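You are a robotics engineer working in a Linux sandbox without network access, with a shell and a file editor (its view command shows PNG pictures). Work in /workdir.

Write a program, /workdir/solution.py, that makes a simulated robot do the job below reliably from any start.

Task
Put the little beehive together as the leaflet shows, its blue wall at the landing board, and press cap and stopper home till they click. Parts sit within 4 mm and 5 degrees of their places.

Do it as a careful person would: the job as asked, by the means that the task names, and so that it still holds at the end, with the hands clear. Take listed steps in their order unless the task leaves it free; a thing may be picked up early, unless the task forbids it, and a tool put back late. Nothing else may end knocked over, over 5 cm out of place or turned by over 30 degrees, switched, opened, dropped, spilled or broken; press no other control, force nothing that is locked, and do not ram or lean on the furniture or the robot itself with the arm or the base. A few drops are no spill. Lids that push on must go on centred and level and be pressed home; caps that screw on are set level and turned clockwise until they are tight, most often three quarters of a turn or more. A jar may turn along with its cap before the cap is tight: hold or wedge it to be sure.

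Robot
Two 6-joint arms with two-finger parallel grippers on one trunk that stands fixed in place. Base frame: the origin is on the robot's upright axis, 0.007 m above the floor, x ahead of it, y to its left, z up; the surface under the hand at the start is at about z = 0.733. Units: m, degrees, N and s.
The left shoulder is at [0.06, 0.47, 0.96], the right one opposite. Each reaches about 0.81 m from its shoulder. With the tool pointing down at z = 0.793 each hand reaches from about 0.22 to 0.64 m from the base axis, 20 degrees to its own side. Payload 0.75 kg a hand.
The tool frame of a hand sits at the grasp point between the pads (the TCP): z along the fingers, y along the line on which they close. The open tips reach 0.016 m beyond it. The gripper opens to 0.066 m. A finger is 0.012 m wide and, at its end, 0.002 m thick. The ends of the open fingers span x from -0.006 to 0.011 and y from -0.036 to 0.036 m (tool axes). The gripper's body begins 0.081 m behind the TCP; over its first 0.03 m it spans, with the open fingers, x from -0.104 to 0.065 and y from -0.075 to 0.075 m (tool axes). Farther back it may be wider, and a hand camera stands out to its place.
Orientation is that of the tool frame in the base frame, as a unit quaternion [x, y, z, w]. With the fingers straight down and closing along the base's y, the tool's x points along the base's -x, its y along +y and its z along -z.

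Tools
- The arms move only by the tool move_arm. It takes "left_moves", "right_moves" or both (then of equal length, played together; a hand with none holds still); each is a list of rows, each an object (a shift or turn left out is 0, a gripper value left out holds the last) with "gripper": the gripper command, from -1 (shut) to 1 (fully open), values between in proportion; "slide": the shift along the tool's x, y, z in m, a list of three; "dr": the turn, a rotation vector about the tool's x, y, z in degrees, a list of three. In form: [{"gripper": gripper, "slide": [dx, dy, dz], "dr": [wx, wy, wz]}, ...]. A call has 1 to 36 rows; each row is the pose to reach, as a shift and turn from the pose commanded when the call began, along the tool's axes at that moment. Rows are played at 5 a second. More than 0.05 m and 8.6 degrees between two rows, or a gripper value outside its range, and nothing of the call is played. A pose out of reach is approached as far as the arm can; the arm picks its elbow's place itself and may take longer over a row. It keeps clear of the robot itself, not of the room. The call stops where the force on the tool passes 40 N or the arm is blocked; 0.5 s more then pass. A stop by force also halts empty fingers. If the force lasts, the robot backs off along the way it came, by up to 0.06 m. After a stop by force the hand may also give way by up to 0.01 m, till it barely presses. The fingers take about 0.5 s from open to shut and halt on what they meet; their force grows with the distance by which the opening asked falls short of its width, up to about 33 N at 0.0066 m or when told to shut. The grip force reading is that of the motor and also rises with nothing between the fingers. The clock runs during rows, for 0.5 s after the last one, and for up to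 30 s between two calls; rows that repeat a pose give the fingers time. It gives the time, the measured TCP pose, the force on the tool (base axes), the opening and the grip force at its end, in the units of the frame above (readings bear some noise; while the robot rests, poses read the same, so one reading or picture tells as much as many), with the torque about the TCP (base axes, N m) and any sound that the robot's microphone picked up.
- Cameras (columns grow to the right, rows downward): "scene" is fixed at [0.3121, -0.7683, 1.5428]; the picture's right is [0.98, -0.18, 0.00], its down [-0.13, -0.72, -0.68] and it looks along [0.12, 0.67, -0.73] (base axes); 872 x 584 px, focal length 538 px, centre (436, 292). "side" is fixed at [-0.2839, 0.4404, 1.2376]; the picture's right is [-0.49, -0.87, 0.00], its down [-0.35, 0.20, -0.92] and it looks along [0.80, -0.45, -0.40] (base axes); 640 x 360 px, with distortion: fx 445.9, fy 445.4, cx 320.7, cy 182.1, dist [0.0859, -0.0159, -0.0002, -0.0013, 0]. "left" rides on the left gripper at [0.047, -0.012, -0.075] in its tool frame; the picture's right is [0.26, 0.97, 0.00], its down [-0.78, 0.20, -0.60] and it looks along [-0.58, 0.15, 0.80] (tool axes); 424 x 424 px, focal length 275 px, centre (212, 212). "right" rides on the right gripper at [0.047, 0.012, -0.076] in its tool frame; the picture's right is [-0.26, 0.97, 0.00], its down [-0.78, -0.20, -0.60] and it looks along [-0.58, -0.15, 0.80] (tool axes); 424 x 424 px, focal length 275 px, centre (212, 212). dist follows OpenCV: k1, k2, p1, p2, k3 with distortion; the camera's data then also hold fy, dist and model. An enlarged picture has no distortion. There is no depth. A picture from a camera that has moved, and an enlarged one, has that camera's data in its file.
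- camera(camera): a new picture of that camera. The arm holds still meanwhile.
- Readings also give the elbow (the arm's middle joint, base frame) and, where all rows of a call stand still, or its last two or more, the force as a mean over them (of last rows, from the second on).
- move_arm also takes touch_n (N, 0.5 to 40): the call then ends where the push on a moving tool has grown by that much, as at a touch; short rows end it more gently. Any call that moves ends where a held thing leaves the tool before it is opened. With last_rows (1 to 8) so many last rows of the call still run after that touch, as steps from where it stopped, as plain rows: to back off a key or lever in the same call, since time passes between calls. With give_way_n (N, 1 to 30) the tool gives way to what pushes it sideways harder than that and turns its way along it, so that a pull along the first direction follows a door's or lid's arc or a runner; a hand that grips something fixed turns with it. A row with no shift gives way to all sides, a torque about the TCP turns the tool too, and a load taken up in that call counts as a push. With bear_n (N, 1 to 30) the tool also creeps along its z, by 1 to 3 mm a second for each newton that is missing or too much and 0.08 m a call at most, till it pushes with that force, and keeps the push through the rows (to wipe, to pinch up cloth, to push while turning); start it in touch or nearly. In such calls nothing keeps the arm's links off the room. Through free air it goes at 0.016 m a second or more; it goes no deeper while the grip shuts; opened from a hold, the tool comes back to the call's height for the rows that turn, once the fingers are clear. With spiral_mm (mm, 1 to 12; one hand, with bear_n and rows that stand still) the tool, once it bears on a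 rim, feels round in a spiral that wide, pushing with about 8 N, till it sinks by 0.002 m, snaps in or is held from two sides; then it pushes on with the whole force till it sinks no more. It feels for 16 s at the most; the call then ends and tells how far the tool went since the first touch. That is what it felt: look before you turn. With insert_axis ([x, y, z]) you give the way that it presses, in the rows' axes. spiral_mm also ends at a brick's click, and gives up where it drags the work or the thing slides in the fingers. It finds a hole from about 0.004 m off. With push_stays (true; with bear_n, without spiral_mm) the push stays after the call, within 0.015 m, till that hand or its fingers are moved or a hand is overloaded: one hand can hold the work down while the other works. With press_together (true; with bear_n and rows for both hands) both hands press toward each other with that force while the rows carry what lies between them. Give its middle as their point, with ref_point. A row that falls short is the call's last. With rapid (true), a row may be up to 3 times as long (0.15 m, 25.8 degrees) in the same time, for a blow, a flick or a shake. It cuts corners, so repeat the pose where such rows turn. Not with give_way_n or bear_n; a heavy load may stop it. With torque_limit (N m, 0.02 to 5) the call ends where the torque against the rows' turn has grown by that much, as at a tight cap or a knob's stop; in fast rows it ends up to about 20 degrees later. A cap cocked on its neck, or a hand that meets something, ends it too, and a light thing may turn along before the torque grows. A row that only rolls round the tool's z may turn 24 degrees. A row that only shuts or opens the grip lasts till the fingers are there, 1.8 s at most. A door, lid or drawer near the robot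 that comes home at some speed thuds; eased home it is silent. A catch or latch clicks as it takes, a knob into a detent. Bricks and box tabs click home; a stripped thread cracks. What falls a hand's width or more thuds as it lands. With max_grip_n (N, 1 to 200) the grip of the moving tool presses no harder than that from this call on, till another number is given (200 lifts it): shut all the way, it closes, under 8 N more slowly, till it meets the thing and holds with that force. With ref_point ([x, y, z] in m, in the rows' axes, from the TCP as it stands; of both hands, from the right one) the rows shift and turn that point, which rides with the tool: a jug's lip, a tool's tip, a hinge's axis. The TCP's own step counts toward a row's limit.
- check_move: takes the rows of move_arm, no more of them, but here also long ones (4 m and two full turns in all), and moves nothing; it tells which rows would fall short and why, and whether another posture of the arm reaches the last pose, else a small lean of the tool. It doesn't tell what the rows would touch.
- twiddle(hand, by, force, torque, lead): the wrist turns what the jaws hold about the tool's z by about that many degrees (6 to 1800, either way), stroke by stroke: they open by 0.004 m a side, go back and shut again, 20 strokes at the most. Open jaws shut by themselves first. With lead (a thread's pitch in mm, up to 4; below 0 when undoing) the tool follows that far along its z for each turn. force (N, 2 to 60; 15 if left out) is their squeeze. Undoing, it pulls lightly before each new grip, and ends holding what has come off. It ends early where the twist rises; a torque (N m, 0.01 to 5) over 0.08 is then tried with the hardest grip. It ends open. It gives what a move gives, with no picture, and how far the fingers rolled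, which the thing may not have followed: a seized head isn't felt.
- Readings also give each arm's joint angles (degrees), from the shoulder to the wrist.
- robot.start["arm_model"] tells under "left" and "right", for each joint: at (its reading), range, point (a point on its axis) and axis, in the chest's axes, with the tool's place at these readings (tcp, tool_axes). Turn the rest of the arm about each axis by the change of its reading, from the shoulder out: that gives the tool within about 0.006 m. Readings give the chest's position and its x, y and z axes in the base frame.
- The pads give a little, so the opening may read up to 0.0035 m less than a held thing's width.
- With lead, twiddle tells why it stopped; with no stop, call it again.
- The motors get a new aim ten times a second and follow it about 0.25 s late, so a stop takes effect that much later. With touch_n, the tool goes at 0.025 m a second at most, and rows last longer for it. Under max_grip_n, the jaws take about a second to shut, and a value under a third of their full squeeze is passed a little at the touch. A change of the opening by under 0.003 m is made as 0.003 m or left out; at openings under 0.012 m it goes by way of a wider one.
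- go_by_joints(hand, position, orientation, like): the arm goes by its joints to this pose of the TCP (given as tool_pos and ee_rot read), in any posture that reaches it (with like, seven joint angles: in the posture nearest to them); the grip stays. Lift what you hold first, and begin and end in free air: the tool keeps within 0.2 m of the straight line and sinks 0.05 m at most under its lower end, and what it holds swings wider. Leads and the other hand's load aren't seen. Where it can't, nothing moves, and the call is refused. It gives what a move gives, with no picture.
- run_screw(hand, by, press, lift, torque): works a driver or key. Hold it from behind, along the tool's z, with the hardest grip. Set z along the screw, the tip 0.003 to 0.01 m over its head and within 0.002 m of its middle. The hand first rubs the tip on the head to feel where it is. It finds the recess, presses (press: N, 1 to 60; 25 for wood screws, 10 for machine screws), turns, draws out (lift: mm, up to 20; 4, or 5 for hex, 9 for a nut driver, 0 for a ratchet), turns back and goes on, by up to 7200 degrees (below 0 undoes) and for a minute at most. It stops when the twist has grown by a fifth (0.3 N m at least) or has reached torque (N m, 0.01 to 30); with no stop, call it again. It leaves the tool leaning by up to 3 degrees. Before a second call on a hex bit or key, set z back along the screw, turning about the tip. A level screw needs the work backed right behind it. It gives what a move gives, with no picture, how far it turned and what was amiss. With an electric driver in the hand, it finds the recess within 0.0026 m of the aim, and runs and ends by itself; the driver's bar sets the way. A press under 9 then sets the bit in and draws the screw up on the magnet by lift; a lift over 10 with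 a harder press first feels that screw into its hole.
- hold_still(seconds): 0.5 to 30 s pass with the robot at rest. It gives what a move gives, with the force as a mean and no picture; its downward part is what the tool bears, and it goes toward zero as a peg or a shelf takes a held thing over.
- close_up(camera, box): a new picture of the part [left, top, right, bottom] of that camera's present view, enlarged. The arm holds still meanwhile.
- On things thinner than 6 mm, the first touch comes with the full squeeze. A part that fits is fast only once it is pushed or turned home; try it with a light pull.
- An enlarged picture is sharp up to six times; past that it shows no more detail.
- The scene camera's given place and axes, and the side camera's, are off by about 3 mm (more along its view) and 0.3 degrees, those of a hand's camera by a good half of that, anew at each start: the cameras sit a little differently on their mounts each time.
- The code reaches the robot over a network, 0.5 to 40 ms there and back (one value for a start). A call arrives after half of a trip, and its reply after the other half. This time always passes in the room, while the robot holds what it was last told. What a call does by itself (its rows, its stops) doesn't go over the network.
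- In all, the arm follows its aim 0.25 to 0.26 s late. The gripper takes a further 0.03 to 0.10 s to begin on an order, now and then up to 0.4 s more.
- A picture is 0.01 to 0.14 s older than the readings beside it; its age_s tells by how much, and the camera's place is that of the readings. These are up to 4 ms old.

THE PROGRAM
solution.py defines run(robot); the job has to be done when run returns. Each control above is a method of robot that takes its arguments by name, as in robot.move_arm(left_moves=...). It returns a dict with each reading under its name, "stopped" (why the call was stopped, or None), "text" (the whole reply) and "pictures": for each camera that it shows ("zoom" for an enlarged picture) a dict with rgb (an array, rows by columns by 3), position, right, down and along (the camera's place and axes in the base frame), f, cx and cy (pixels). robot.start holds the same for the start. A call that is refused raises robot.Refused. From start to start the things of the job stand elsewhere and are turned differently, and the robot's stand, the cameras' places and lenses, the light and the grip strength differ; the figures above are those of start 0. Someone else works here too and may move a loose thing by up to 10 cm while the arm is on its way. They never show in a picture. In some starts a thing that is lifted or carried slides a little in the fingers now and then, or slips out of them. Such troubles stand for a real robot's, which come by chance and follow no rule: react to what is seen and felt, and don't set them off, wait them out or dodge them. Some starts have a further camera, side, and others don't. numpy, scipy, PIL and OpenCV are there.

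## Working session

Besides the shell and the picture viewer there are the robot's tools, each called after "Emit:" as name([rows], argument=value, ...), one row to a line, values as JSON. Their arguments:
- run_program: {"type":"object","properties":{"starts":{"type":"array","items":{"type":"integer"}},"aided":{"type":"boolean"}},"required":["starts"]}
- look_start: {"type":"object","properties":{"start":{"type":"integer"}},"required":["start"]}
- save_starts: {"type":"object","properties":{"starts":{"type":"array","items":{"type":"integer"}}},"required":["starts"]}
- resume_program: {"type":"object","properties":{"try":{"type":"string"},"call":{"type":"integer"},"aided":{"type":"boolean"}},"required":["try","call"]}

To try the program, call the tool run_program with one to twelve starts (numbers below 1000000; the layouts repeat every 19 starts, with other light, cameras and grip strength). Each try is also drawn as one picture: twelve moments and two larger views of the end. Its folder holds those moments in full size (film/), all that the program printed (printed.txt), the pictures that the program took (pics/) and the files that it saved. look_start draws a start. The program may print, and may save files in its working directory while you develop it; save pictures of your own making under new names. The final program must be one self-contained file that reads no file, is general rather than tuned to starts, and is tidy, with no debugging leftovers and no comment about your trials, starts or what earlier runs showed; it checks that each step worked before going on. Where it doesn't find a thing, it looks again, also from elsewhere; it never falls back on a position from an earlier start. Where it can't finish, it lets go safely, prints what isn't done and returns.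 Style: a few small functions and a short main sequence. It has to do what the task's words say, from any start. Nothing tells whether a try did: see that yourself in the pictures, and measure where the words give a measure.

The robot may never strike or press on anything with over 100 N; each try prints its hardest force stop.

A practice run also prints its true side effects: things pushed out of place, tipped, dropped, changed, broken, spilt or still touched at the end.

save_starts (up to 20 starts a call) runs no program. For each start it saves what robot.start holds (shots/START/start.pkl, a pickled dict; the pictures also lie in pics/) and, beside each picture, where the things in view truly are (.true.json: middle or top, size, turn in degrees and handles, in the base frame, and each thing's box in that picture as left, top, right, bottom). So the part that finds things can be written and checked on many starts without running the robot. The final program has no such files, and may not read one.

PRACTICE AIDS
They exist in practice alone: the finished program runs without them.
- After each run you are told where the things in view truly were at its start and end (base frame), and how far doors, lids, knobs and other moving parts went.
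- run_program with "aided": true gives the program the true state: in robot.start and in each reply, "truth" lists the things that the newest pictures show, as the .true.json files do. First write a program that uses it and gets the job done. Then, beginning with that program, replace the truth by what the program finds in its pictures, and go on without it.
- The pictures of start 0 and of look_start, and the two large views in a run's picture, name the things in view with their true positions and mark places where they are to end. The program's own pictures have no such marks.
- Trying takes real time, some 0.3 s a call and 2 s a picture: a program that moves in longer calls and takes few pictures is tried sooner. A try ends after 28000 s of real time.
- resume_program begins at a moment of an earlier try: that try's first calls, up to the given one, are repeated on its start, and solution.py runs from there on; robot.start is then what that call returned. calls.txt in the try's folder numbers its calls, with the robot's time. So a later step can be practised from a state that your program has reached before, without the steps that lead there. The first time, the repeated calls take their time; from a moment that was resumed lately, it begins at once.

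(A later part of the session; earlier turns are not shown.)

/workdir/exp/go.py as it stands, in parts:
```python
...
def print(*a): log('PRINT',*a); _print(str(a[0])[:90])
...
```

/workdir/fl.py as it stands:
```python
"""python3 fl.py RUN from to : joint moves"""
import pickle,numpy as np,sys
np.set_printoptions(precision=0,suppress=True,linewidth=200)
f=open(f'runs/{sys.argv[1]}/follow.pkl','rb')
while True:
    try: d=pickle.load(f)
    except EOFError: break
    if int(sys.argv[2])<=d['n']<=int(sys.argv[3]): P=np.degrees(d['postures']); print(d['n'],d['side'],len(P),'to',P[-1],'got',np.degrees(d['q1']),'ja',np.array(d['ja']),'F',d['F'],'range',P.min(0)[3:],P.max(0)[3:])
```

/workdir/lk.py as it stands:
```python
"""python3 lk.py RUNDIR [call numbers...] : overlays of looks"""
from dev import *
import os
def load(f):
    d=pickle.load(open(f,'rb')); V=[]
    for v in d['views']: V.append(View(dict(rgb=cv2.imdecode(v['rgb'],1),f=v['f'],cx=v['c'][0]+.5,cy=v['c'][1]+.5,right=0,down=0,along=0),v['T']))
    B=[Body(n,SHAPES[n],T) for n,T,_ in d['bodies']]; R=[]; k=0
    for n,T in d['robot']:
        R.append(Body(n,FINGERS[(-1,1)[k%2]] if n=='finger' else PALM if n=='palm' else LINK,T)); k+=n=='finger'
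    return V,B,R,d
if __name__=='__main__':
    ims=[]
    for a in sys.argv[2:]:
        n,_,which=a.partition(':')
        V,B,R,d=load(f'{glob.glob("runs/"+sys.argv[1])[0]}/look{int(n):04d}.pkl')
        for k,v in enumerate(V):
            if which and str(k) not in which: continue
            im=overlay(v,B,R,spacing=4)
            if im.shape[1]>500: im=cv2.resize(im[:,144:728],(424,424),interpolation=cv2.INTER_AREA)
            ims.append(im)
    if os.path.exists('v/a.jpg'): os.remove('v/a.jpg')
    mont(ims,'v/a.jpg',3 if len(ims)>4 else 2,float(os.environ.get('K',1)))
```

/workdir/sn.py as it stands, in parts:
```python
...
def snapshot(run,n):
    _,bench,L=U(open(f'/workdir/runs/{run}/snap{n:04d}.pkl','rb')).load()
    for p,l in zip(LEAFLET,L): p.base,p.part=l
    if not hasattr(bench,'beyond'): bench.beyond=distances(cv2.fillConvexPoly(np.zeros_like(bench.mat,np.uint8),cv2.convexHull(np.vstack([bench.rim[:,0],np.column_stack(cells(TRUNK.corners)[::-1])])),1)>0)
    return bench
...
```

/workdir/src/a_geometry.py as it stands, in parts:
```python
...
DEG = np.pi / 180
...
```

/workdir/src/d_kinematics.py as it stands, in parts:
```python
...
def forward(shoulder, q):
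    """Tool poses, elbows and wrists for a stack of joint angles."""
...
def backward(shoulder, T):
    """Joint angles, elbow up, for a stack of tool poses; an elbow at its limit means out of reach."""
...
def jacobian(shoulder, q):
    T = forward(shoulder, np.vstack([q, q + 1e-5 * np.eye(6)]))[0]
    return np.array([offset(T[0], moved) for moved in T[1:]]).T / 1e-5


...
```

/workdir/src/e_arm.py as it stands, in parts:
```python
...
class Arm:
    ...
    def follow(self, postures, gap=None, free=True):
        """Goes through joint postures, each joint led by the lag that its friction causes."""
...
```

```bash
cd /workdir && python3 fl.py 040_start141 1550 1665 | cut -c1-200; grep "^\[ *15[67][0-9]\]" runs/040_start141/log.txt | cut -c1-600 | head -30; cat runs/040_start141/calls.txt | sed -n 1565,1580p | cut -c1-300; cat exp/devkit.py
```

```text
1551 right 31 to [-15.  52.  61.  12.  23.  -9.] got [-15.  52.  62.  14.  23. -11.] ja [-15.  52.   0.  62.  14.  23. -11.] F [ 1. -1.  4.] range [-19.  23. -68.] [12. 93. -8.]
1556 right 2 to [-15.  59.  51.  11.  26.  -8.] got [-15.  59.  51.  10.  25.  -8.] ja [-15.  59.   0.  51.  10.  26.  -8.] F [-13.   2.   2.] range [11. 24. -9.] [12. 26. -8.]
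1561 right 3 to [-15.  65.  41.  10.  29.  -7.] got [-15.  65.  42.  10.  29.  -7.] ja [-15.  65.   0.  41.  10.  29.  -6.] F [-15.   4.   3.] range [10. 27. -8.] [10. 29. -7.]
1563 right 5 to [-15.  63.  41.   9.  32.  -6.] got [-15.  65.  40.   8.  32.  -5.] ja [-15.  65.   0.  40.   8.  33.  -5.] F [  8.  -2. -10.] range [ 9. 30. -6.] [ 9. 32. -6.]
1568 right 5 to [-15.  63.  40.   8.  35.  -5.] got [-15.  64.  40.   7.  35.  -4.] ja [-15.  65.   0.  40.   8.  35.  -4.] F [ 18.  -5. -12.] range [ 8. 33. -5.] [ 8. 35. -5.]
1577 right 9 to [-14.  60.  31.   2.  63.  -0.] got [-15.  60.  30.   1.  63.   1.] ja [-15.  61.   0.  30.   1.  63.   1.] F [ 6. -2. -7.] range [ 2. 56. -0.] [ 2. 63.  1.]
1587 right 5 to [-16.  60.  31.   0.  65.  -0.] got [-15.  60.  30.  -2.  65.   1.] ja [-15.  60.   0.  29.  -2.  66.   1.] F [ 3. -1. -7.] range [ 0. 62. -0.] [ 0. 65.  0.]
1597 right 5 to [-16.  60.  28.  -3.  68.   1.] got [-16.  59.  29.  -5.  67.   2.] ja [-16.  60.   0.  28.  -5.  67.   2.] F [-10.   3.  -6.] range [-4. 64.  1.] [-3. 68.  2.]
1607 right 5 to [-14.  59.  30. -11.  64.  16.] got [-15.  59.  27. -12.  65.  17.] ja [-15.  59.   0.  26. -12.  66.  16.] F [-7.  2. -4.] range [-12.  61.  16.] [-11.  64.  17.]
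1617 right 5 to [-16.  61.  20. -11.  74.  14.] got [-16.  60.  21. -13.  73.  15.] ja [-16.  61.   0.  19. -13.  74.  15.] F [-4.  1. -4.] range [-12.  69.  14.] [-11.  74.  16.]
1627 right 5 to [-16.  64.  11. -13.  81.  13.] got [-16.  63.  16. -15.  79.  15.] ja [-16.  64.   0.  15. -15.  80.  15.] F [-5.  2. -2.] range [-14.  74.  13.] [-13.  81.  16.]
1638 right 5 to [-18.  61.  26. -11.  79.   8.] got [-18.  60.  29. -13.  76.  10.] ja [-18.  60.   0.  29. -13.  77.  10.] F [-5.  2. -6.] range [-11.  75.   8.] [-11.  79.  10.]
1646 right 16 to [-24.  12.  72.   6.  85.  -3.] got [-24.  11.  73.   4.  85.  -2.] ja [-24.  11.   0.  73.   4.  85.  -2.] F [10. -5.  2.] range [-13.  77.  -3.] [ 6. 96. 10.]
1649 right 18 to [-26.  48.  65.  31.  42. -48.] got [-26.  47.  65.  31.  42. -48.] ja [-26.  47.   0.  65.  31.  42. -48.] F [ 0. -1. -0.] range [  4.  42. -48.] [31. 95. -2.]
1654 right 7 to [-26.  50.  66.  32.  38. -50.] got [-26.  50.  66.  32.  39. -50.] ja [-26.  50.   0.  65.  32.  39. -50.] F [ 1. -0.  1.] range [ 31.  38. -50.] [ 32.  41. -48.]
1656 right 4 to [-27.  44.  71.  32.  39. -51.] got [-27.  45.  71.  32.  38. -51.] ja [-27.  45.   0.  71.  32.  38. -51.] F [10. -5. -5.] range [ 32.  38. -51.] [ 32.  39. -50.]
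1662 right 41 to [ 64. -13. 103.   7.  72.  -3.] got [ 66. -12. 104.   4.  71.  -0.] ja [ 66. -12.   0. 103.   4.  72.  -0.] F [3. 6. 2.] range [  7.  40. -50.] [32. 72. -3.]
1565 1382.9 s close_up
1566 1382.9 s camera
1567 1382.9 s close_up
1568 1385.0 s move_arm
1569 1386.5 s move_arm
1570 1387.5 s move_arm
1571 1389.9 s move_arm
1572 1390.8 s move_arm
1573 1393.4 s move_arm
1574 1394.3 s move_arm
1575 1397.2 s move_arm
1576 1398.1 s move_arm
1577 1400.5 s move_arm
1578 1400.5 s close_up
1579 1400.6 s close_up
1580 1400.6 s camera
import pickle,time,os,sys,traceback
np.set_printoptions(precision=1,suppress=True,linewidth=220)
SC=np.array([1e3]*3+[1/DEG]*3)
_T0=time.time()
def log(*a):
    with open('log.txt','a') as f: __import__('builtins').print(f'[{PX.n if PX else 0} {time.time()-_T0:.0f}]',*a,file=f)
PX=None
class Proxy:
    def __init__(s,r,n=0): s.r=r; s.start=r.start; s.Refused=r.Refused; s.n=n; s.last=r.start
    def __getattr__(s,k):
        if k.startswith('__'): raise AttributeError(k)
        def f(**kw):
            s.n+=1; o=getattr(s.r,k)(**kw)
            if 'clock' in o: s.last=o
            extra=[l for l in o['text'].split('\n') if l and 'joints allow' not in l and not l.startswith(('clock','left_','right_','chest','stops so far'))]
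            if extra and k not in('camera','close_up'): log(k,extra)
            return o
        return f
NAMES={'hive floor':'floor','blue front wall':'blue wall','white back wall':'white wall','end wall':'end wall','yellow entrance slide':'yellow slide','green vent slide':'green slide','comb frame':'frame','black feeder':'feeder','sugar slab':'slab','crown board':'crown board','queen cage':'cage','hive roof':'roof'}
def from_truth(bench,TT):
    B=[]
    for t in TT:
        n=NAMES[t['name']]; S=SHAPES[n]
        B.append(Body(n,S,pose(t['centre'])@turn('z',t['yaw'])@turn('x',-90 if t['tilt']==90 else t['tilt'])@pose(-S.middle)))
    g=lambda n:[b for b in B if b.name==n][0]
    wr=Body('wall rack',SHAPES['wall rack'],g('blue wall').T@shift(z=-6)); fr=Body('frame rack',SHAPES['frame rack'],g('slab').T@shift(z=-6))
    bench.table.T=shift(z=g('floor').T[2,3]/MM)
    for b in B:
        if 'wall' in b.name: b.base=wr
        if b.name in('frame','slab','feeder') and b.T[2,3]>bench.table.T[2,3]+0.003: b.base=fr
    bench.bodies=B+[wr,fr]
def overlay(view,bodies,others=(),k=1,spacing=4):
    im=cv2.resize(view.rgb,None,fx=k,fy=k,interpolation=cv2.INTER_CUBIC)
    px=visible_edges(view,bodies,others,spacing)[1]
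    for p in (px+0.5)*k-0.5: cv2.circle(im,(int(p[0]*16),int(p[1]*16)),8,(255,0,255),-1,cv2.LINE_AA,4)
    return im
_shoot,_look=Bench.shoot,Bench.look
SHOTS=[]
def shoot_(s,*a,**k):
    v=_shoot(s,*a,**k); SHOTS.append(v); return v
def slim(v): return dict(rgb=cv2.imencode('.png',v.rgb)[1],T=v.T,f=v.f,c=v.centre)
def look_(s,part,*a,**k):
    SHOTS.clear(); b4={o:o.T for o in s.arms}; P={b:b.T for b in s.bodies}; t=time.process_time()
    sup=_look(s,part,*a,**k)
    log('look',part.name,'%.2f/%d'%sup[part],'moved',offset(P[part],part.T)*SC,*[f'{o.side} {offset(b4[o],o.T)*SC}' for o in s.arms if np.abs(offset(b4[o],o.T)*SC).max()>0.5],len(SHOTS),'views','all %.2f'%(sum(a*n for a,n in sup.values())/max(1,sum(n for a,n in sup.values()))),'cpu %.1f'%(time.process_time()-t))
    rb=[b for arm in s.arms for b in arm.bodies()]
    pickle.dump(dict(views=[slim(v) for v in SHOTS],bodies=[(b.name,b.T,P[b]) for b in s.bodies],part=s.bodies.index(part),robot=[(b.name,b.T) for b in rb],truth=PX.last.get('truth')),open(f'look{PX.n:04d}.pkl','wb'))
    return sup
Bench.shoot,Bench.look=shoot_,look_
_settle=Arm.settle
def settle_(s,T,*a,**k):
    n=PX.n; r=_settle(s,T,*a,**k); log('settle',s.side,PX.n-n,'calls miss %.2f'%r,offset(s.T,T)*SC); return r
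Arm.settle=settle_
class _P(pickle.Pickler):
    def persistent_id(s,o):
        if isinstance(o,Proxy): return 'robot'
        if isinstance(o,Shape): return next((k for k,v in {**SHAPES,'TABLE':TABLE}.items() if v is o))
        if isinstance(o,type) and globals().get(o.__name__) is o: return 'class '+o.__name__
class _U(pickle.Unpickler):
    def persistent_load(s,k): return PX if k=='robot' else globals()[k[6:]] if k.startswith('class ') else {**SHAPES,'TABLE':TABLE}[k]
def snap(bench,tag=''):
    log('SNAP',tag,'call',PX.n,'clock',PX.last['clock']); _P(open(f'snap{PX.n:04d}.pkl','wb')).dump((PX.n,bench,[(p.base,p.part) for p in LEAFLET]))
def begin(robot,resume=None):
    global PX
    PX=Proxy(robot)
    if resume:
        PX.n,bench,L=_U(open(resume,'rb')).load()
        for p,l in zip(LEAFLET,L): p.base,p.part=l
        return bench
    return Bench(PX)
def state(arm,tag,T=None): log(tag,arm.side,'gap %.1f'%arm.gap,'F',arm.force,'grip',PX.last[arm.side+'_grasp_force'],'' if T is None else offset(arm.T,T)*SC)
_find=Search.go_on
def find(s,owner,view):
    t=time.process_time(); m=_find(s,owner,view); b=s.body
    log('find',b.name,owner.side,m,'%.2f'%s.merit,b.middle*1e3,'%.0f'%heading(b.T),'tilt %.0f'%(np.arccos(np.clip(b.T[2,2],-1,1))/DEG),'cpu %.1f'%(time.process_time()-t)); return m
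Search.go_on=find
_glance=Bench.glance
def dump(s,P=None,part=0):
    rb=[b for arm in s.arms for b in arm.bodies()]
    pickle.dump(dict(views=[slim(v) for v in SHOTS],bodies=[(b.name,b.T,(P or {}).get(b,b.T)) for b in s.bodies],part=part,robot=[(b.name,b.T) for b in rb],truth=PX.last.get('truth')),open(f'look{PX.n:04d}.pkl','wb'))
def glance_(s,o):
    SHOTS.clear(); b4=getattr(o,'T',None); v=_glance(s,o)
    log('glance',o.side,'' if b4 is None else offset(b4,o.T)*SC); dump(s); return v
Bench.glance=glance_
def _wrap(name,fmt):
    f=globals()[name]
    def g(*a,**k):
        log(name.upper(),*fmt(*a,**k)); return f(*a,**k)
    globals()[name]=g
def _gd(G): return f'at {apply(G,PINCH*MM)*1e3} z {G[:3,2]} y {G[:3,1]}'
_wrap('pinch',lambda b,arm,part,k,lean=0:(arm.side,part.name,'lean %d'%lean,_gd(G:=grasps_of(part.name).askew(lean)[k]),grasps_of(part.name).spans(lean)[k],'q',backward(arm.shoulder,part.T@G)/DEG))
_wrap('seize',lambda arm,part,at:(arm.side,'gap %.1f'%arm.gap))
_wrap('set_in',lambda b,arm,pl:(arm.side,pl.name,_gd(arm.hold)))
def lay_truth(bench):
    from_truth(bench,PX.start['truth']); F=pickle.load(open('/workdir/v/floors.pkl','rb')); n=min(F,key=lambda k:np.linalg.norm(F[k]-bench.named('floor')[0].middle))
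    for k,T in pickle.load(open('/workdir/v/lay.pkl','rb'))[n].items(): bench.bodies.append(Body(k,SHAPES[k],T))
_follow=Arm.follow
def follow_(s,postures,gap=None,free=True):
    d=dict(side=s.side,q0=s.q.copy(),aim0=s.aim,postures=np.array(postures),bands=s.friction.bands.copy(),free=free,held=s.held and s.held.name,sh=s.shoulder)
    r=_follow(s,postures,gap,free)
    d.update(n=PX.n,q1=s.q.copy(),aim=s.aim,ja=PX.last.get(s.side+'_joint angles'),F=s.force)
    with open('follow.pkl','ab') as f: pickle.dump(d,f)
    return r
Arm.follow=follow_
```

View /workdir/runs/040_start141/film.png

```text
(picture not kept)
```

```bash
cd /workdir && cat sn.py | head -30 && cat > /tmp/e.py <<'EOF'
from sn import *
import glob,pickle
np.set_printoptions(precision=2,suppress=True,linewidth=200)
def load(r):
    f=open(f'runs/{r}/follow.pkl','rb'); D=[]
    while True:
        try: D.append(pickle.load(f))
        except EOFError: return D
for r in ['040_start141','040_start137','040_start140','039_start121','040_start136']:
    D=load(r)
    for side in ('left','right'):
        d=[x for x in D if x['side']==side and x['free'] and not x['held']]
        if len(d)<30: continue
        best=[]
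        for lam in (0,0.01,0.02,0.03,0.05,0.08):
          for w in (1,0.3):
            A=[];b=[]
            for x in d:
                q=x['q1']; J=jacobian(x['sh'],q)*np.array([1,1,1,w,w,w])[:,None]; M=np.linalg.solve(J@J.T+lam**2*np.eye(6),J)[:3]
                org=x['sh']
                T=forward(x['sh'],q)[0]
                dq=x['postures'][-1]*0
                A.append((M,x)); b.append(x['F'])
            best.append((lam,w,A,b))
        print(r,side,len(d),'bands',np.degrees(d[-1]['bands']).T)
        break
print(d[0].keys())
EOF
export OMP_NUM_THREADS=1 OPENBLAS_NUM_THREADS=1; PYTHONPATH=$PYTHONPATH:/workdir python3 /tmp/e.py; grep -h "passed its limit" runs/040_start1{37,40,41}/log.txt | cut -c1-500 | head -4
```

```text
"""load a snapshot offline: bench=snapshot('034_start118',285)"""
from dr import *
def snapshot(run,n):
    _,bench,L=U(open(f'/workdir/runs/{run}/snap{n:04d}.pkl','rb')).load()
    for p,l in zip(LEAFLET,L): p.base,p.part=l
    if not hasattr(bench,'beyond'): bench.beyond=distances(cv2.fillConvexPoly(np.zeros_like(bench.mat,np.uint8),cv2.convexHull(np.vstack([bench.rim[:,0],np.column_stack(cells(TRUNK.corners)[::-1])])),1)>0)
    return bench
G['log']=print; G['SC']=SC=np.array([1e3]*3+[1/DEG]*3)
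np.set_printoptions(precision=1,suppress=True,linewidth=200)
def topmap(bench,extra=(),f='v/a.jpg',K=2.4):
    m=bench.mat_room(); im=np.zeros(m.shape+(3,),np.uint8); im[m>0]=(70,90,70); im[bench.mat]=(110,150,110); im=cv2.resize(im,None,fx=K,fy=K,interpolation=cv2.INTER_NEAREST)
    P=lambda p:np.int32(((p[...,:2]-GROUND[0,0,:2])/CELL+.5)[...,::-1]*K)
    for b in bench.bodies: cv2.polylines(im,[cv2.convexHull(P(b.corners))],True,(255,255,255),1)
    for s,T in extra: cv2.polylines(im,[cv2.convexHull(P(apply(T,s.corners)))],True,(255,0,255),1)
    for a in bench.arms: cv2.circle(im,tuple(map(int,P(a.shoulder))),int(.72/CELL*K),(255,255,0),1)
    Image.fromarray(im[::-1,::-1]).save(f)
040_start141 left 53 bands [[-0.08  0.55 -0.01  0.16  0.13 -0.08]
 [ 0.15  0.74  0.48  0.35  0.17  0.21]]
040_start137 left 58 bands [[ 0.12  0.6   0.17 -0.4   0.07  0.24]
 [ 0.12  0.79  0.24  0.11  0.21  0.09]]
040_start140 left 53 bands [[-0.05  1.32 -0.82  0.23  0.84 -0.38]
 [ 0.09  0.94  0.25  0.19  0.25  0.19]]
039_start121 left 58 bands [[-0.07  0.69 -0.11  0.4   0.2  -0.37]
 [ 0.08  0.69  0.29  0.25  0.23  0.14]]
040_start136 left 58 bands [[ 0.15  1.07  0.16  1.32  0.21 -0.43]
 [ 0.05  0.98  0.66  0.15  0.18  0.22]]
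dict_keys(['side', 'q0', 'aim0', 'postures', 'bands', 'free', 'held', 'sh', 'n', 'q1', 'aim', 'ja', 'F'])
[1623 1931] move_arm ['stopped in row 9 (right hand): the force on the tool passed its limit at 40 N (the readings are from after the stop); the commanded pose is now the measured one']
[1623 1931] PRINT stopped in row 9 (right hand): the force on the tool passed its limit at 40 N (the readings are from after the stop); the commanded pose is now the measured one
[249 334] move_arm ['stopped in row 1 (right hand): the force on the tool passed its limit at 40 N (the readings are from after the stop); the commanded pose is now the measured one']
[249 334] PRINT stopped in row 1 (right hand): the force on the tool passed its limit at 40 N (the readings are from after the stop); the commanded pose is now the measured one
```

```bash
cd /workdir && ./ev 040_start137 5; ./ev 040_start140 5
```

```text
[193] settle right 0 calls miss 0.87 [-1.1 -2.6 -4.2 -0.5 0.2 -0.2]
[194] settle right 0 calls miss 0.98 [ 1.2 -0.3 0.9 -0. 0. -0.1]
[195] SEIZE right gap 42.8
[200] look yellow slide 0.33/698 moved [ 0.9 0.3 11.9 -3.9 17.9 -0.5] 4 views all 0.41
[203] look yellow slide 0.36/446 moved [-0. -0.1 0.2 0. 0.1 -0. ] 3 views all 0.44
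[203] PRINT the yellow slide has shifted in the fingers
--
[1025] look slab 0.45/468 moved [ 0.3 -0.2 0.1 -0.1 0.1 0. ] 4 views all 0.42
[1029] look slab 0.44/366 moved [ 0.2 -0.2 0.1 -0.2 -0.1 0. ] 3 views all 0.47
[1029] settle right 0 calls miss 0.99 [-1.6 2. 6.8 0.2 -0.8 0.1]
[1030] settle right 0 calls miss 0.77 [ 0.6 0.3 0.8 0.3 -0.4 -0.3]
[1031] SEIZE right gap 14.3
[1033] PRINT the left arm has no free way
--
[1615] settle right 0 calls miss 0.38 [ 2.5 -0.3 -0.6 0. -0.5 -0.1]
[1616] settle right 0 calls miss 0.50 [-0.3 -0.4 0.5 0. 0.1 -0.1]
[1617] SEIZE right gap 15.6
[1621] look roof 0.41/516 moved [ 0.7 0.4 0. -0.2 -0.6 -0.4] 3 views all 0.44
[1622] SET_IN right roof at [-0.5 0.4 54.3] z [-0.5 -0. -0.9] y [-0. 1. -0.]
[1623] move_arm ['stopped in row 9 (right hand): the force on the tool passed its limit at 40 N (the readings are from after the stop); the commanded pose is now the meas
[1623] PRINT stopped in row 9 (right hand): the force on the tool passed its limit at 40 N (the readings are from after the stop); the commanded pose is now the measured 
[235] settle right 0 calls miss 0.22 [ 0.5 0.6 -1.3 0.2 -0. 0.2]
[236] settle right 0 calls miss 0.75 [-0.9 -0.6 0.4 0. -0. 0. ]
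[237] SEIZE right gap 19.5
[242] look cap 0.50/154 moved [ 0.1 -0.1 -0. -0.4 0.2 0.1] 4 views all 0.45
[247] look cap 0.46/157 moved [-0.2 -0. -0. 0.7 -0.2 -0. ] 4 views all 0.49
[249] move_arm ['stopped in row 1 (right hand): the force on the tool passed its limit at 40 N (the readings are from after the stop); the commanded pose is now the measu
[249] PRINT stopped in row 1 (right hand): the force on the tool passed its limit at 40 N (the readings are from after the stop); the commanded pose is now the measured o
```

```bash
cd /workdir && python3 fl.py 040_start140 228 262 | cut -c1-200; ./lq 040_start140 222 262; python3 fl.py 040_start137 1610 1632 | cut -c1-200; cat runs/040_start140/printed.txt | tail -20 | cut -c1-300; sed -n 245,252p runs/040_start140/calls.txt
```

```text
231 right 3 to [ 28.  43.  78.  -1.  62. -65.] got [ 28.  43.  78.  -1.  62. -64.] ja [ 28.  43.   0.  78.  -1.  62. -64.] F [0. 1. 3.] range [ -1.  62. -65.] [ -1.  65. -63.]
236 right 3 to [ 28.  46.  78.  -1.  60. -65.] got [ 28.  46.  77.  -1.  60. -65.] ja [ 28.  46.   0.  77.  -1.  60. -64.] F [-6. -3.  2.] range [ -1.  60. -65.] [ -1.  61. -64.]
238 right 5 to [ 28.  43.  77.  -0.  62. -65.] got [ 28.  43.  77.  -0.  63. -65.] ja [ 28.  44.   0.  77.  -0.  63. -65.] F [ 0. -0. -5.] range [ -0.  60. -65.] [ -0.  62. -65.]
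243 right 11 to [  -2.   25.  113.    0.   45. -110.] got [  -2.   25.  113.    2.   45. -110.] ja [  -2.   25.    0.  113.    2.   45. -110.] F [ 7.  0. -4.] range [  -0.   45. -110.] [  0.  62. -67.
248 right 6 to [  -1.   28.  113.   -1.   42. -109.] got [  -1.   28.  114.   -0.   42. -110.] ja [  -1.   28.    0.  113.   -0.   42. -110.] F [-5.  1. 19.] range [  -1.   42. -110.] [   1.   44. -10
251 right 4 to [  -1.   24.  113.   -0.   46. -110.] got [  -2.   24.  113.   -2.   46. -109.] ja [  -2.   24.    0.  113.   -2.   46. -109.] F [ 0.  0. -5.] range [  -0.   43. -110.] [  -0.   46. -11
252 right 16 to [  -2.   12.  108.   -2.   63. -110.] got [  -2.   12.  109.   -2.   62. -110.] ja [  -2.   12.    0.  109.   -2.   62. -110.] F [ 1. -1. -5.] range [  -2.   47. -110.] [  -2.   63. -1
253 right 19 to [ 66. -13. 103.  -1.  75.  -2.] got [ 67. -14. 104.  -3.  74.  -1.] ja [ 67. -14.   0. 104.  -2.  74.  -1.] F [ 1.  2. -3.] range [  -2.   63. -108.] [-1. 75. -2.]
260 right 27 to [ 13.  51.  62. -31.  53.  65.] got [ 13.  52.  62. -31.  53.  65.] ja [ 13.  52.   0.  62. -30.  53.  64.] F [-9. -2.  2.] range [-31.  53.  -0.] [-3. 74. 65.]
[224 309] SET_ASIDE cap
[225 310] PINCH right cap lean 0
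[249 334] move_arm ['stopped in row 1 (right hand): the force on the tool passed its limit at 40 N (the readings are from after the stop); the command
[249 334] PRINT stopped in row 1 (right hand): the force on the tool passed its limit at 40 N (the readings are from after the stop); the commanded po
[249 334] RECOVER
[257 344] SNAP FILL 0 white wall
[257 347] drag plan floor merit 24.1 from 652.9 [ -95.1 -220.7 -5.9] 20 of 20 try 0 54679 []
[257 347] SET_ASIDE green slide
[259 352] PINCH right green slide lean 0
1612 right 2 to [ -9.  56.  48.  16.  51. 144.] got [ -9.  56.  49.  16.  52. 144.] ja [ -9.  56.   0.  49.  16.  52. 144.] F [-15.   2.   1.] range [ 16.  51. 144.] [ 16.  51. 144.]
1616 right 3 to [ -8.  60.  43.  15.  52. 145.] got [ -8.  60.  43.  15.  52. 144.] ja [ -8.  61.   0.  43.  16.  52. 144.] F [-15.   2.   1.] range [ 15.  52. 144.] [ 16.  52. 145.]
1618 right 5 to [ -8.  59.  41.  15.  55. 146.] got [ -8.  61.  41.  15.  55. 146.] ja [ -8.  61.   0.  41.  15.  55. 146.] F [ 7. -1. -9.] range [ 15.  53. 145.] [ 15.  55. 146.]
1622 right 5 to [ -8.  59.  40.  14.  58. 147.] got [ -8.  61.  40.  14.  58. 148.] ja [ -8.  61.   0.  40.  14.  58. 147.] F [ 3. -1. -8.] range [ 14.  56. 146.] [ 15.  58. 147.]
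1625 right 7 to [ -6.  59.  32.  10.  72. 140.] got [ -6.  59.  32.   9.  71. 140.] ja [ -6.  59.   0.  33.   9.  71. 140.] F [14. -2. -8.] range [ 10.  67. 138.] [ 10.  72. 140.]
1632 right 25 to [-21.  12.  73.  -2.  86.   1.] got [-22.  11.  74.  -2.  85.   1.] ja [-22.  11.   0.  74.  -2.  85.   1.] F [ 9. -3. -1.] range [-2. 71.  1.] [  9.  86. 138.]
stopped in row 1 (right hand): the force on the tool passed its limit at 40 N (the reading
missing []
245 203.0 s close_up
246 203.0 s camera
247 203.0 s close_up
248 205.0 s move_arm
249 205.8 s move_arm
250 206.9 s move_arm
251 208.2 s move_arm
252 211.9 s move_arm
```

```bash
cd /workdir && cat > /tmp/e.py <<'EOF'
from sn import *
import glob,pickle
np.set_printoptions(precision=2,suppress=True,linewidth=200)
def load(r):
    f=open(f'runs/{r}/follow.pkl','rb'); D=[]
    while True:
        try: D.append(pickle.load(f))
        except EOFError: return D
for r in ['040_start141','040_start137','040_start140','040_start136']:
    D=load(r); n=sorted(glob.glob(f'runs/{r}/snap*'))[0][-8:-4]; bench=snapshot(r,int(n))
    for arm in bench.arms:
        d=[x for x in D if x['side']==arm.side and x['free'] and not x['held']]
        if len(d)<30: continue
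        res=[]
        Js=[jacobian(arm.origin,x['q1']) for x in d]; dq=[backward(arm.origin,x['aim'])-x['q1'] for x in d]; F=np.array([x['F'] for x in d]).ravel()
        for lam in (0.001,0.01,0.02,0.03,0.04,0.05,0.08):
          for w in (1,0.3):
            A=[]
            for J,e in zip(Js,dq):
                J=J*np.array([1,1,1,w,w,w])[:,None]; M=np.linalg.solve(J@J.T+lam**2*np.eye(6),J)[:3]
                A.append(np.hstack([M*e,M]))
            A=np.vstack(A); k=np.linalg.lstsq(A,F,rcond=None)[0]
            res.append((np.std(A@k-F),lam,w,k))
        res.sort(key=lambda a:a[0]); print(r,arm.side,len(d),'F std %.1f'%F.std(),*res[0],[round(a[0],2) for a in res[:5]])
EOF
export OMP_NUM_THREADS=1 OPENBLAS_NUM_THREADS=1; PYTHONPATH=$PYTHONPATH:/workdir python3 /tmp/e.py
```

```text
040_start141 left 53 F std 4.3 2.8278844485031827 0.001 1 [-60.76 -89.25 -72.21  10.99 107.15  13.89   0.45   0.     0.22  -0.55   0.17  -0.56] [np.float64(2.83), np.float64(2.83), np.float64(2.84), np.float64(2.84), np.float64(2.86)]
040_start141 right 101 F std 4.2 2.9897195805293757 0.05 0.3 [ 14.   -98.54 -41.36   3.31   3.24  -4.12  -0.3   -0.02   0.12  -0.23  -0.05   0.31] [np.float64(2.99), np.float64(3.0), np.float64(3.0), np.float64(3.0), np.float64(3.0)]
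040_start137 left 58 F std 4.2 2.218691935695951 0.08 0.3 [   1.62  -97.55 -121.15   14.46    0.78    2.87   -0.37    0.2     0.28    0.33    0.4     0.39] [np.float64(2.22), np.float64(2.23), np.float64(2.25), np.float64(2.26), np.float64(2.27)]
040_start137 right 100 F std 4.6 2.520956272110315 0.05 1 [ -19.99 -100.75  -80.11   -3.12   39.31   10.59   -0.4     0.09    0.4     0.5     0.28    0.46] [np.float64(2.52), np.float64(2.53), np.float64(2.53), np.float64(2.53), np.float64(2.54)]
040_start140 left 53 F std 3.8 2.3041042679909967 0.08 1 [  16.59  -40.79 -128.76   -3.31   85.6     7.86   -0.25   -0.48    0.66    0.07    0.16    0.32] [np.float64(2.3), np.float64(2.32), np.float64(2.36), np.float64(2.37), np.float64(2.38)]
040_start140 right 94 F std 4.2 2.650501661147651 0.001 1 [-20.5  -79.69 -36.51 -17.18  37.49  15.7   -0.67   0.03   0.38   1.02   0.17   0.74] [np.float64(2.65), np.float64(2.65), np.float64(2.65), np.float64(2.65), np.float64(2.65)]
040_start136 left 58 F std 5.0 2.4590013292025814 0.08 0.3 [  -8.01 -118.97  -90.07   13.14    3.2     2.58   -1.17   -1.01    0.2     1.45    0.75    1.5 ] [np.float64(2.46), np.float64(2.48), np.float64(2.54), np.float64(2.57), np.float64(2.59)]
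040_start136 right 77 F std 4.3 2.3889496448749052 0.04 1 [-16.72 -86.65 -91.04  20.46  50.54   8.52  -0.02   0.57   0.91  -0.6    0.79  -0.11] [np.float64(2.39), np.float64(2.39), np.float64(2.39), np.float64(2.39), np.float64(2.39)]
```

```bash
cd /workdir && cat > /tmp/e.py <<'EOF'
from sn import *
import glob,pickle
np.set_printoptions(precision=2,suppress=True,linewidth=200)
def load(r):
    f=open(f'runs/{r}/follow.pkl','rb'); D=[]
    while True:
        try: D.append(pickle.load(f))
        except EOFError: return D
def sense(x,th):
    P=np.vstack([x['q0'],x['postures'][:-1],x['q1']]); z=np.zeros(6); 
    for a,b in zip(P,P[1:]):
        d=b-a; z=np.sign(d)+(z-np.sign(d))*np.exp(-np.abs(d)/(th*DEG))
    return z
for r in ['040_start141','040_start137','040_start140','040_start136','039_start121']:
    D=load(r); n=sorted(glob.glob(f'runs/{r}/snap*'))[0][-8:-4]; bench=snapshot(r,int(n))
    for arm in bench.arms:
        al=[x for x in D if x['side']==arm.side]
        res=[]
        for th in (0.1,0.3,1,3):
          z=np.zeros(6); d=[]
          for x in al:
            P=np.vstack([x['q0'],x['postures'][:-2],x['q1']])
            for a,b in zip(P,P[1:]):
                e=b-a; z=np.sign(e)+(z-np.sign(e))*np.exp(-np.abs(e)/(th*DEG))
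            if x['free'] and not x['held']: d.append((x,z.copy()))
          Js=[jacobian(arm.origin,x['q1']) for x,z in d]; F=np.array([x['F'] for x,z in d]).ravel()
          for lam in (0.001,0.01,0.02,0.03,0.05,0.08):
            A=[]
            for J,(x,z) in zip(Js,d):
                M=np.linalg.solve(J@J.T+lam**2*np.eye(6),J)[:3]; T,el,wr=forward(arm.origin,x['q1']); g=np.hypot(*(wr-arm.origin)[:2])-0.4
                A.append(np.hstack([M*z,M,M[:,1:2]*z[1]*g,M[:,1:2]*g]))
            A=np.vstack(A); k=np.linalg.lstsq(A,F,rcond=None)[0]
            res.append((round(np.std(A@k-F),2),lam,th,k))
        res.sort(key=lambda a:a[0]); print(r,arm.side,len(d),'F std %.1f'%F.std(),*res[0])
EOF
export OMP_NUM_THREADS=1 OPENBLAS_NUM_THREADS=1; PYTHONPATH=$PYTHONPATH:/workdir python3 /tmp/e.py; python3 lk.py 040_start140 247:0123 
```

```text
040_start141 left 53 F std 4.3 1.32 0.05 0.3 [-0.07 -1.44 -0.77 -0.12 -0.23 -0.01 -0.12  0.39  0.12  0.18 -0.03  0.19 -3.51 -0.07]
040_start141 right 101 F std 4.2 1.42 0.03 0.3 [-0.05 -1.28 -0.67 -0.02 -0.21 -0.15 -0.    0.48  0.13  0.01 -0.03  0.01 -2.76  0.73]
040_start137 left 58 F std 4.2 1.07 0.05 0.1 [-0.02 -1.45 -0.78 -0.08 -0.2   0.05  0.06  0.47 -0.02 -0.15 -0.1  -0.1  -3.16  2.3 ]
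040_start137 right 100 F std 4.6 1.07 0.03 0.3 [-0.01 -1.29 -0.92  0.   -0.2  -0.01 -0.33  0.46  0.12  0.38 -0.05  0.41 -3.46  1.53]
040_start140 left 53 F std 3.8 1.18 0.08 0.3 [-0.03 -1.49 -0.94  0.14 -0.23 -0.02  0.08  0.42  0.03 -0.39 -0.11 -0.18 -3.13  1.73]
040_start140 right 94 F std 4.2 1.26 0.03 0.3 [-0.03 -1.28 -0.62  0.07 -0.34 -0.05  0.08  0.3   0.05  0.12 -0.14 -0.08 -2.43  0.72]
040_start136 left 58 F std 5.0 1.34 0.05 0.3 [-0.07 -1.42 -0.97 -0.07 -0.34 -0.02  0.07  0.35  0.07 -0.09 -0.12 -0.09 -2.59  1.37]
040_start136 right 77 F std 4.3 1.06 0.001 0.1 [ 0.   -1.18 -0.83 -0.07 -0.3  -0.08 -0.14  0.44  0.15  0.07  0.01  0.13 -3.23  1.13]
039_start121 left 58 F std 3.8 0.92 0.08 0.3 [-0.08 -1.54 -0.96  0.06 -0.19 -0.07  0.15  0.44  0.18 -0.19  0.01 -0.15 -3.43  1.91]
039_start121 right 110 F std 4.5 1.15 0.05 0.3 [-0.05 -1.54 -0.76 -0.14 -0.15 -0.01  0.02  0.21  0.04 -0.11 -0.1  -0.03 -2.08  2.43]
```

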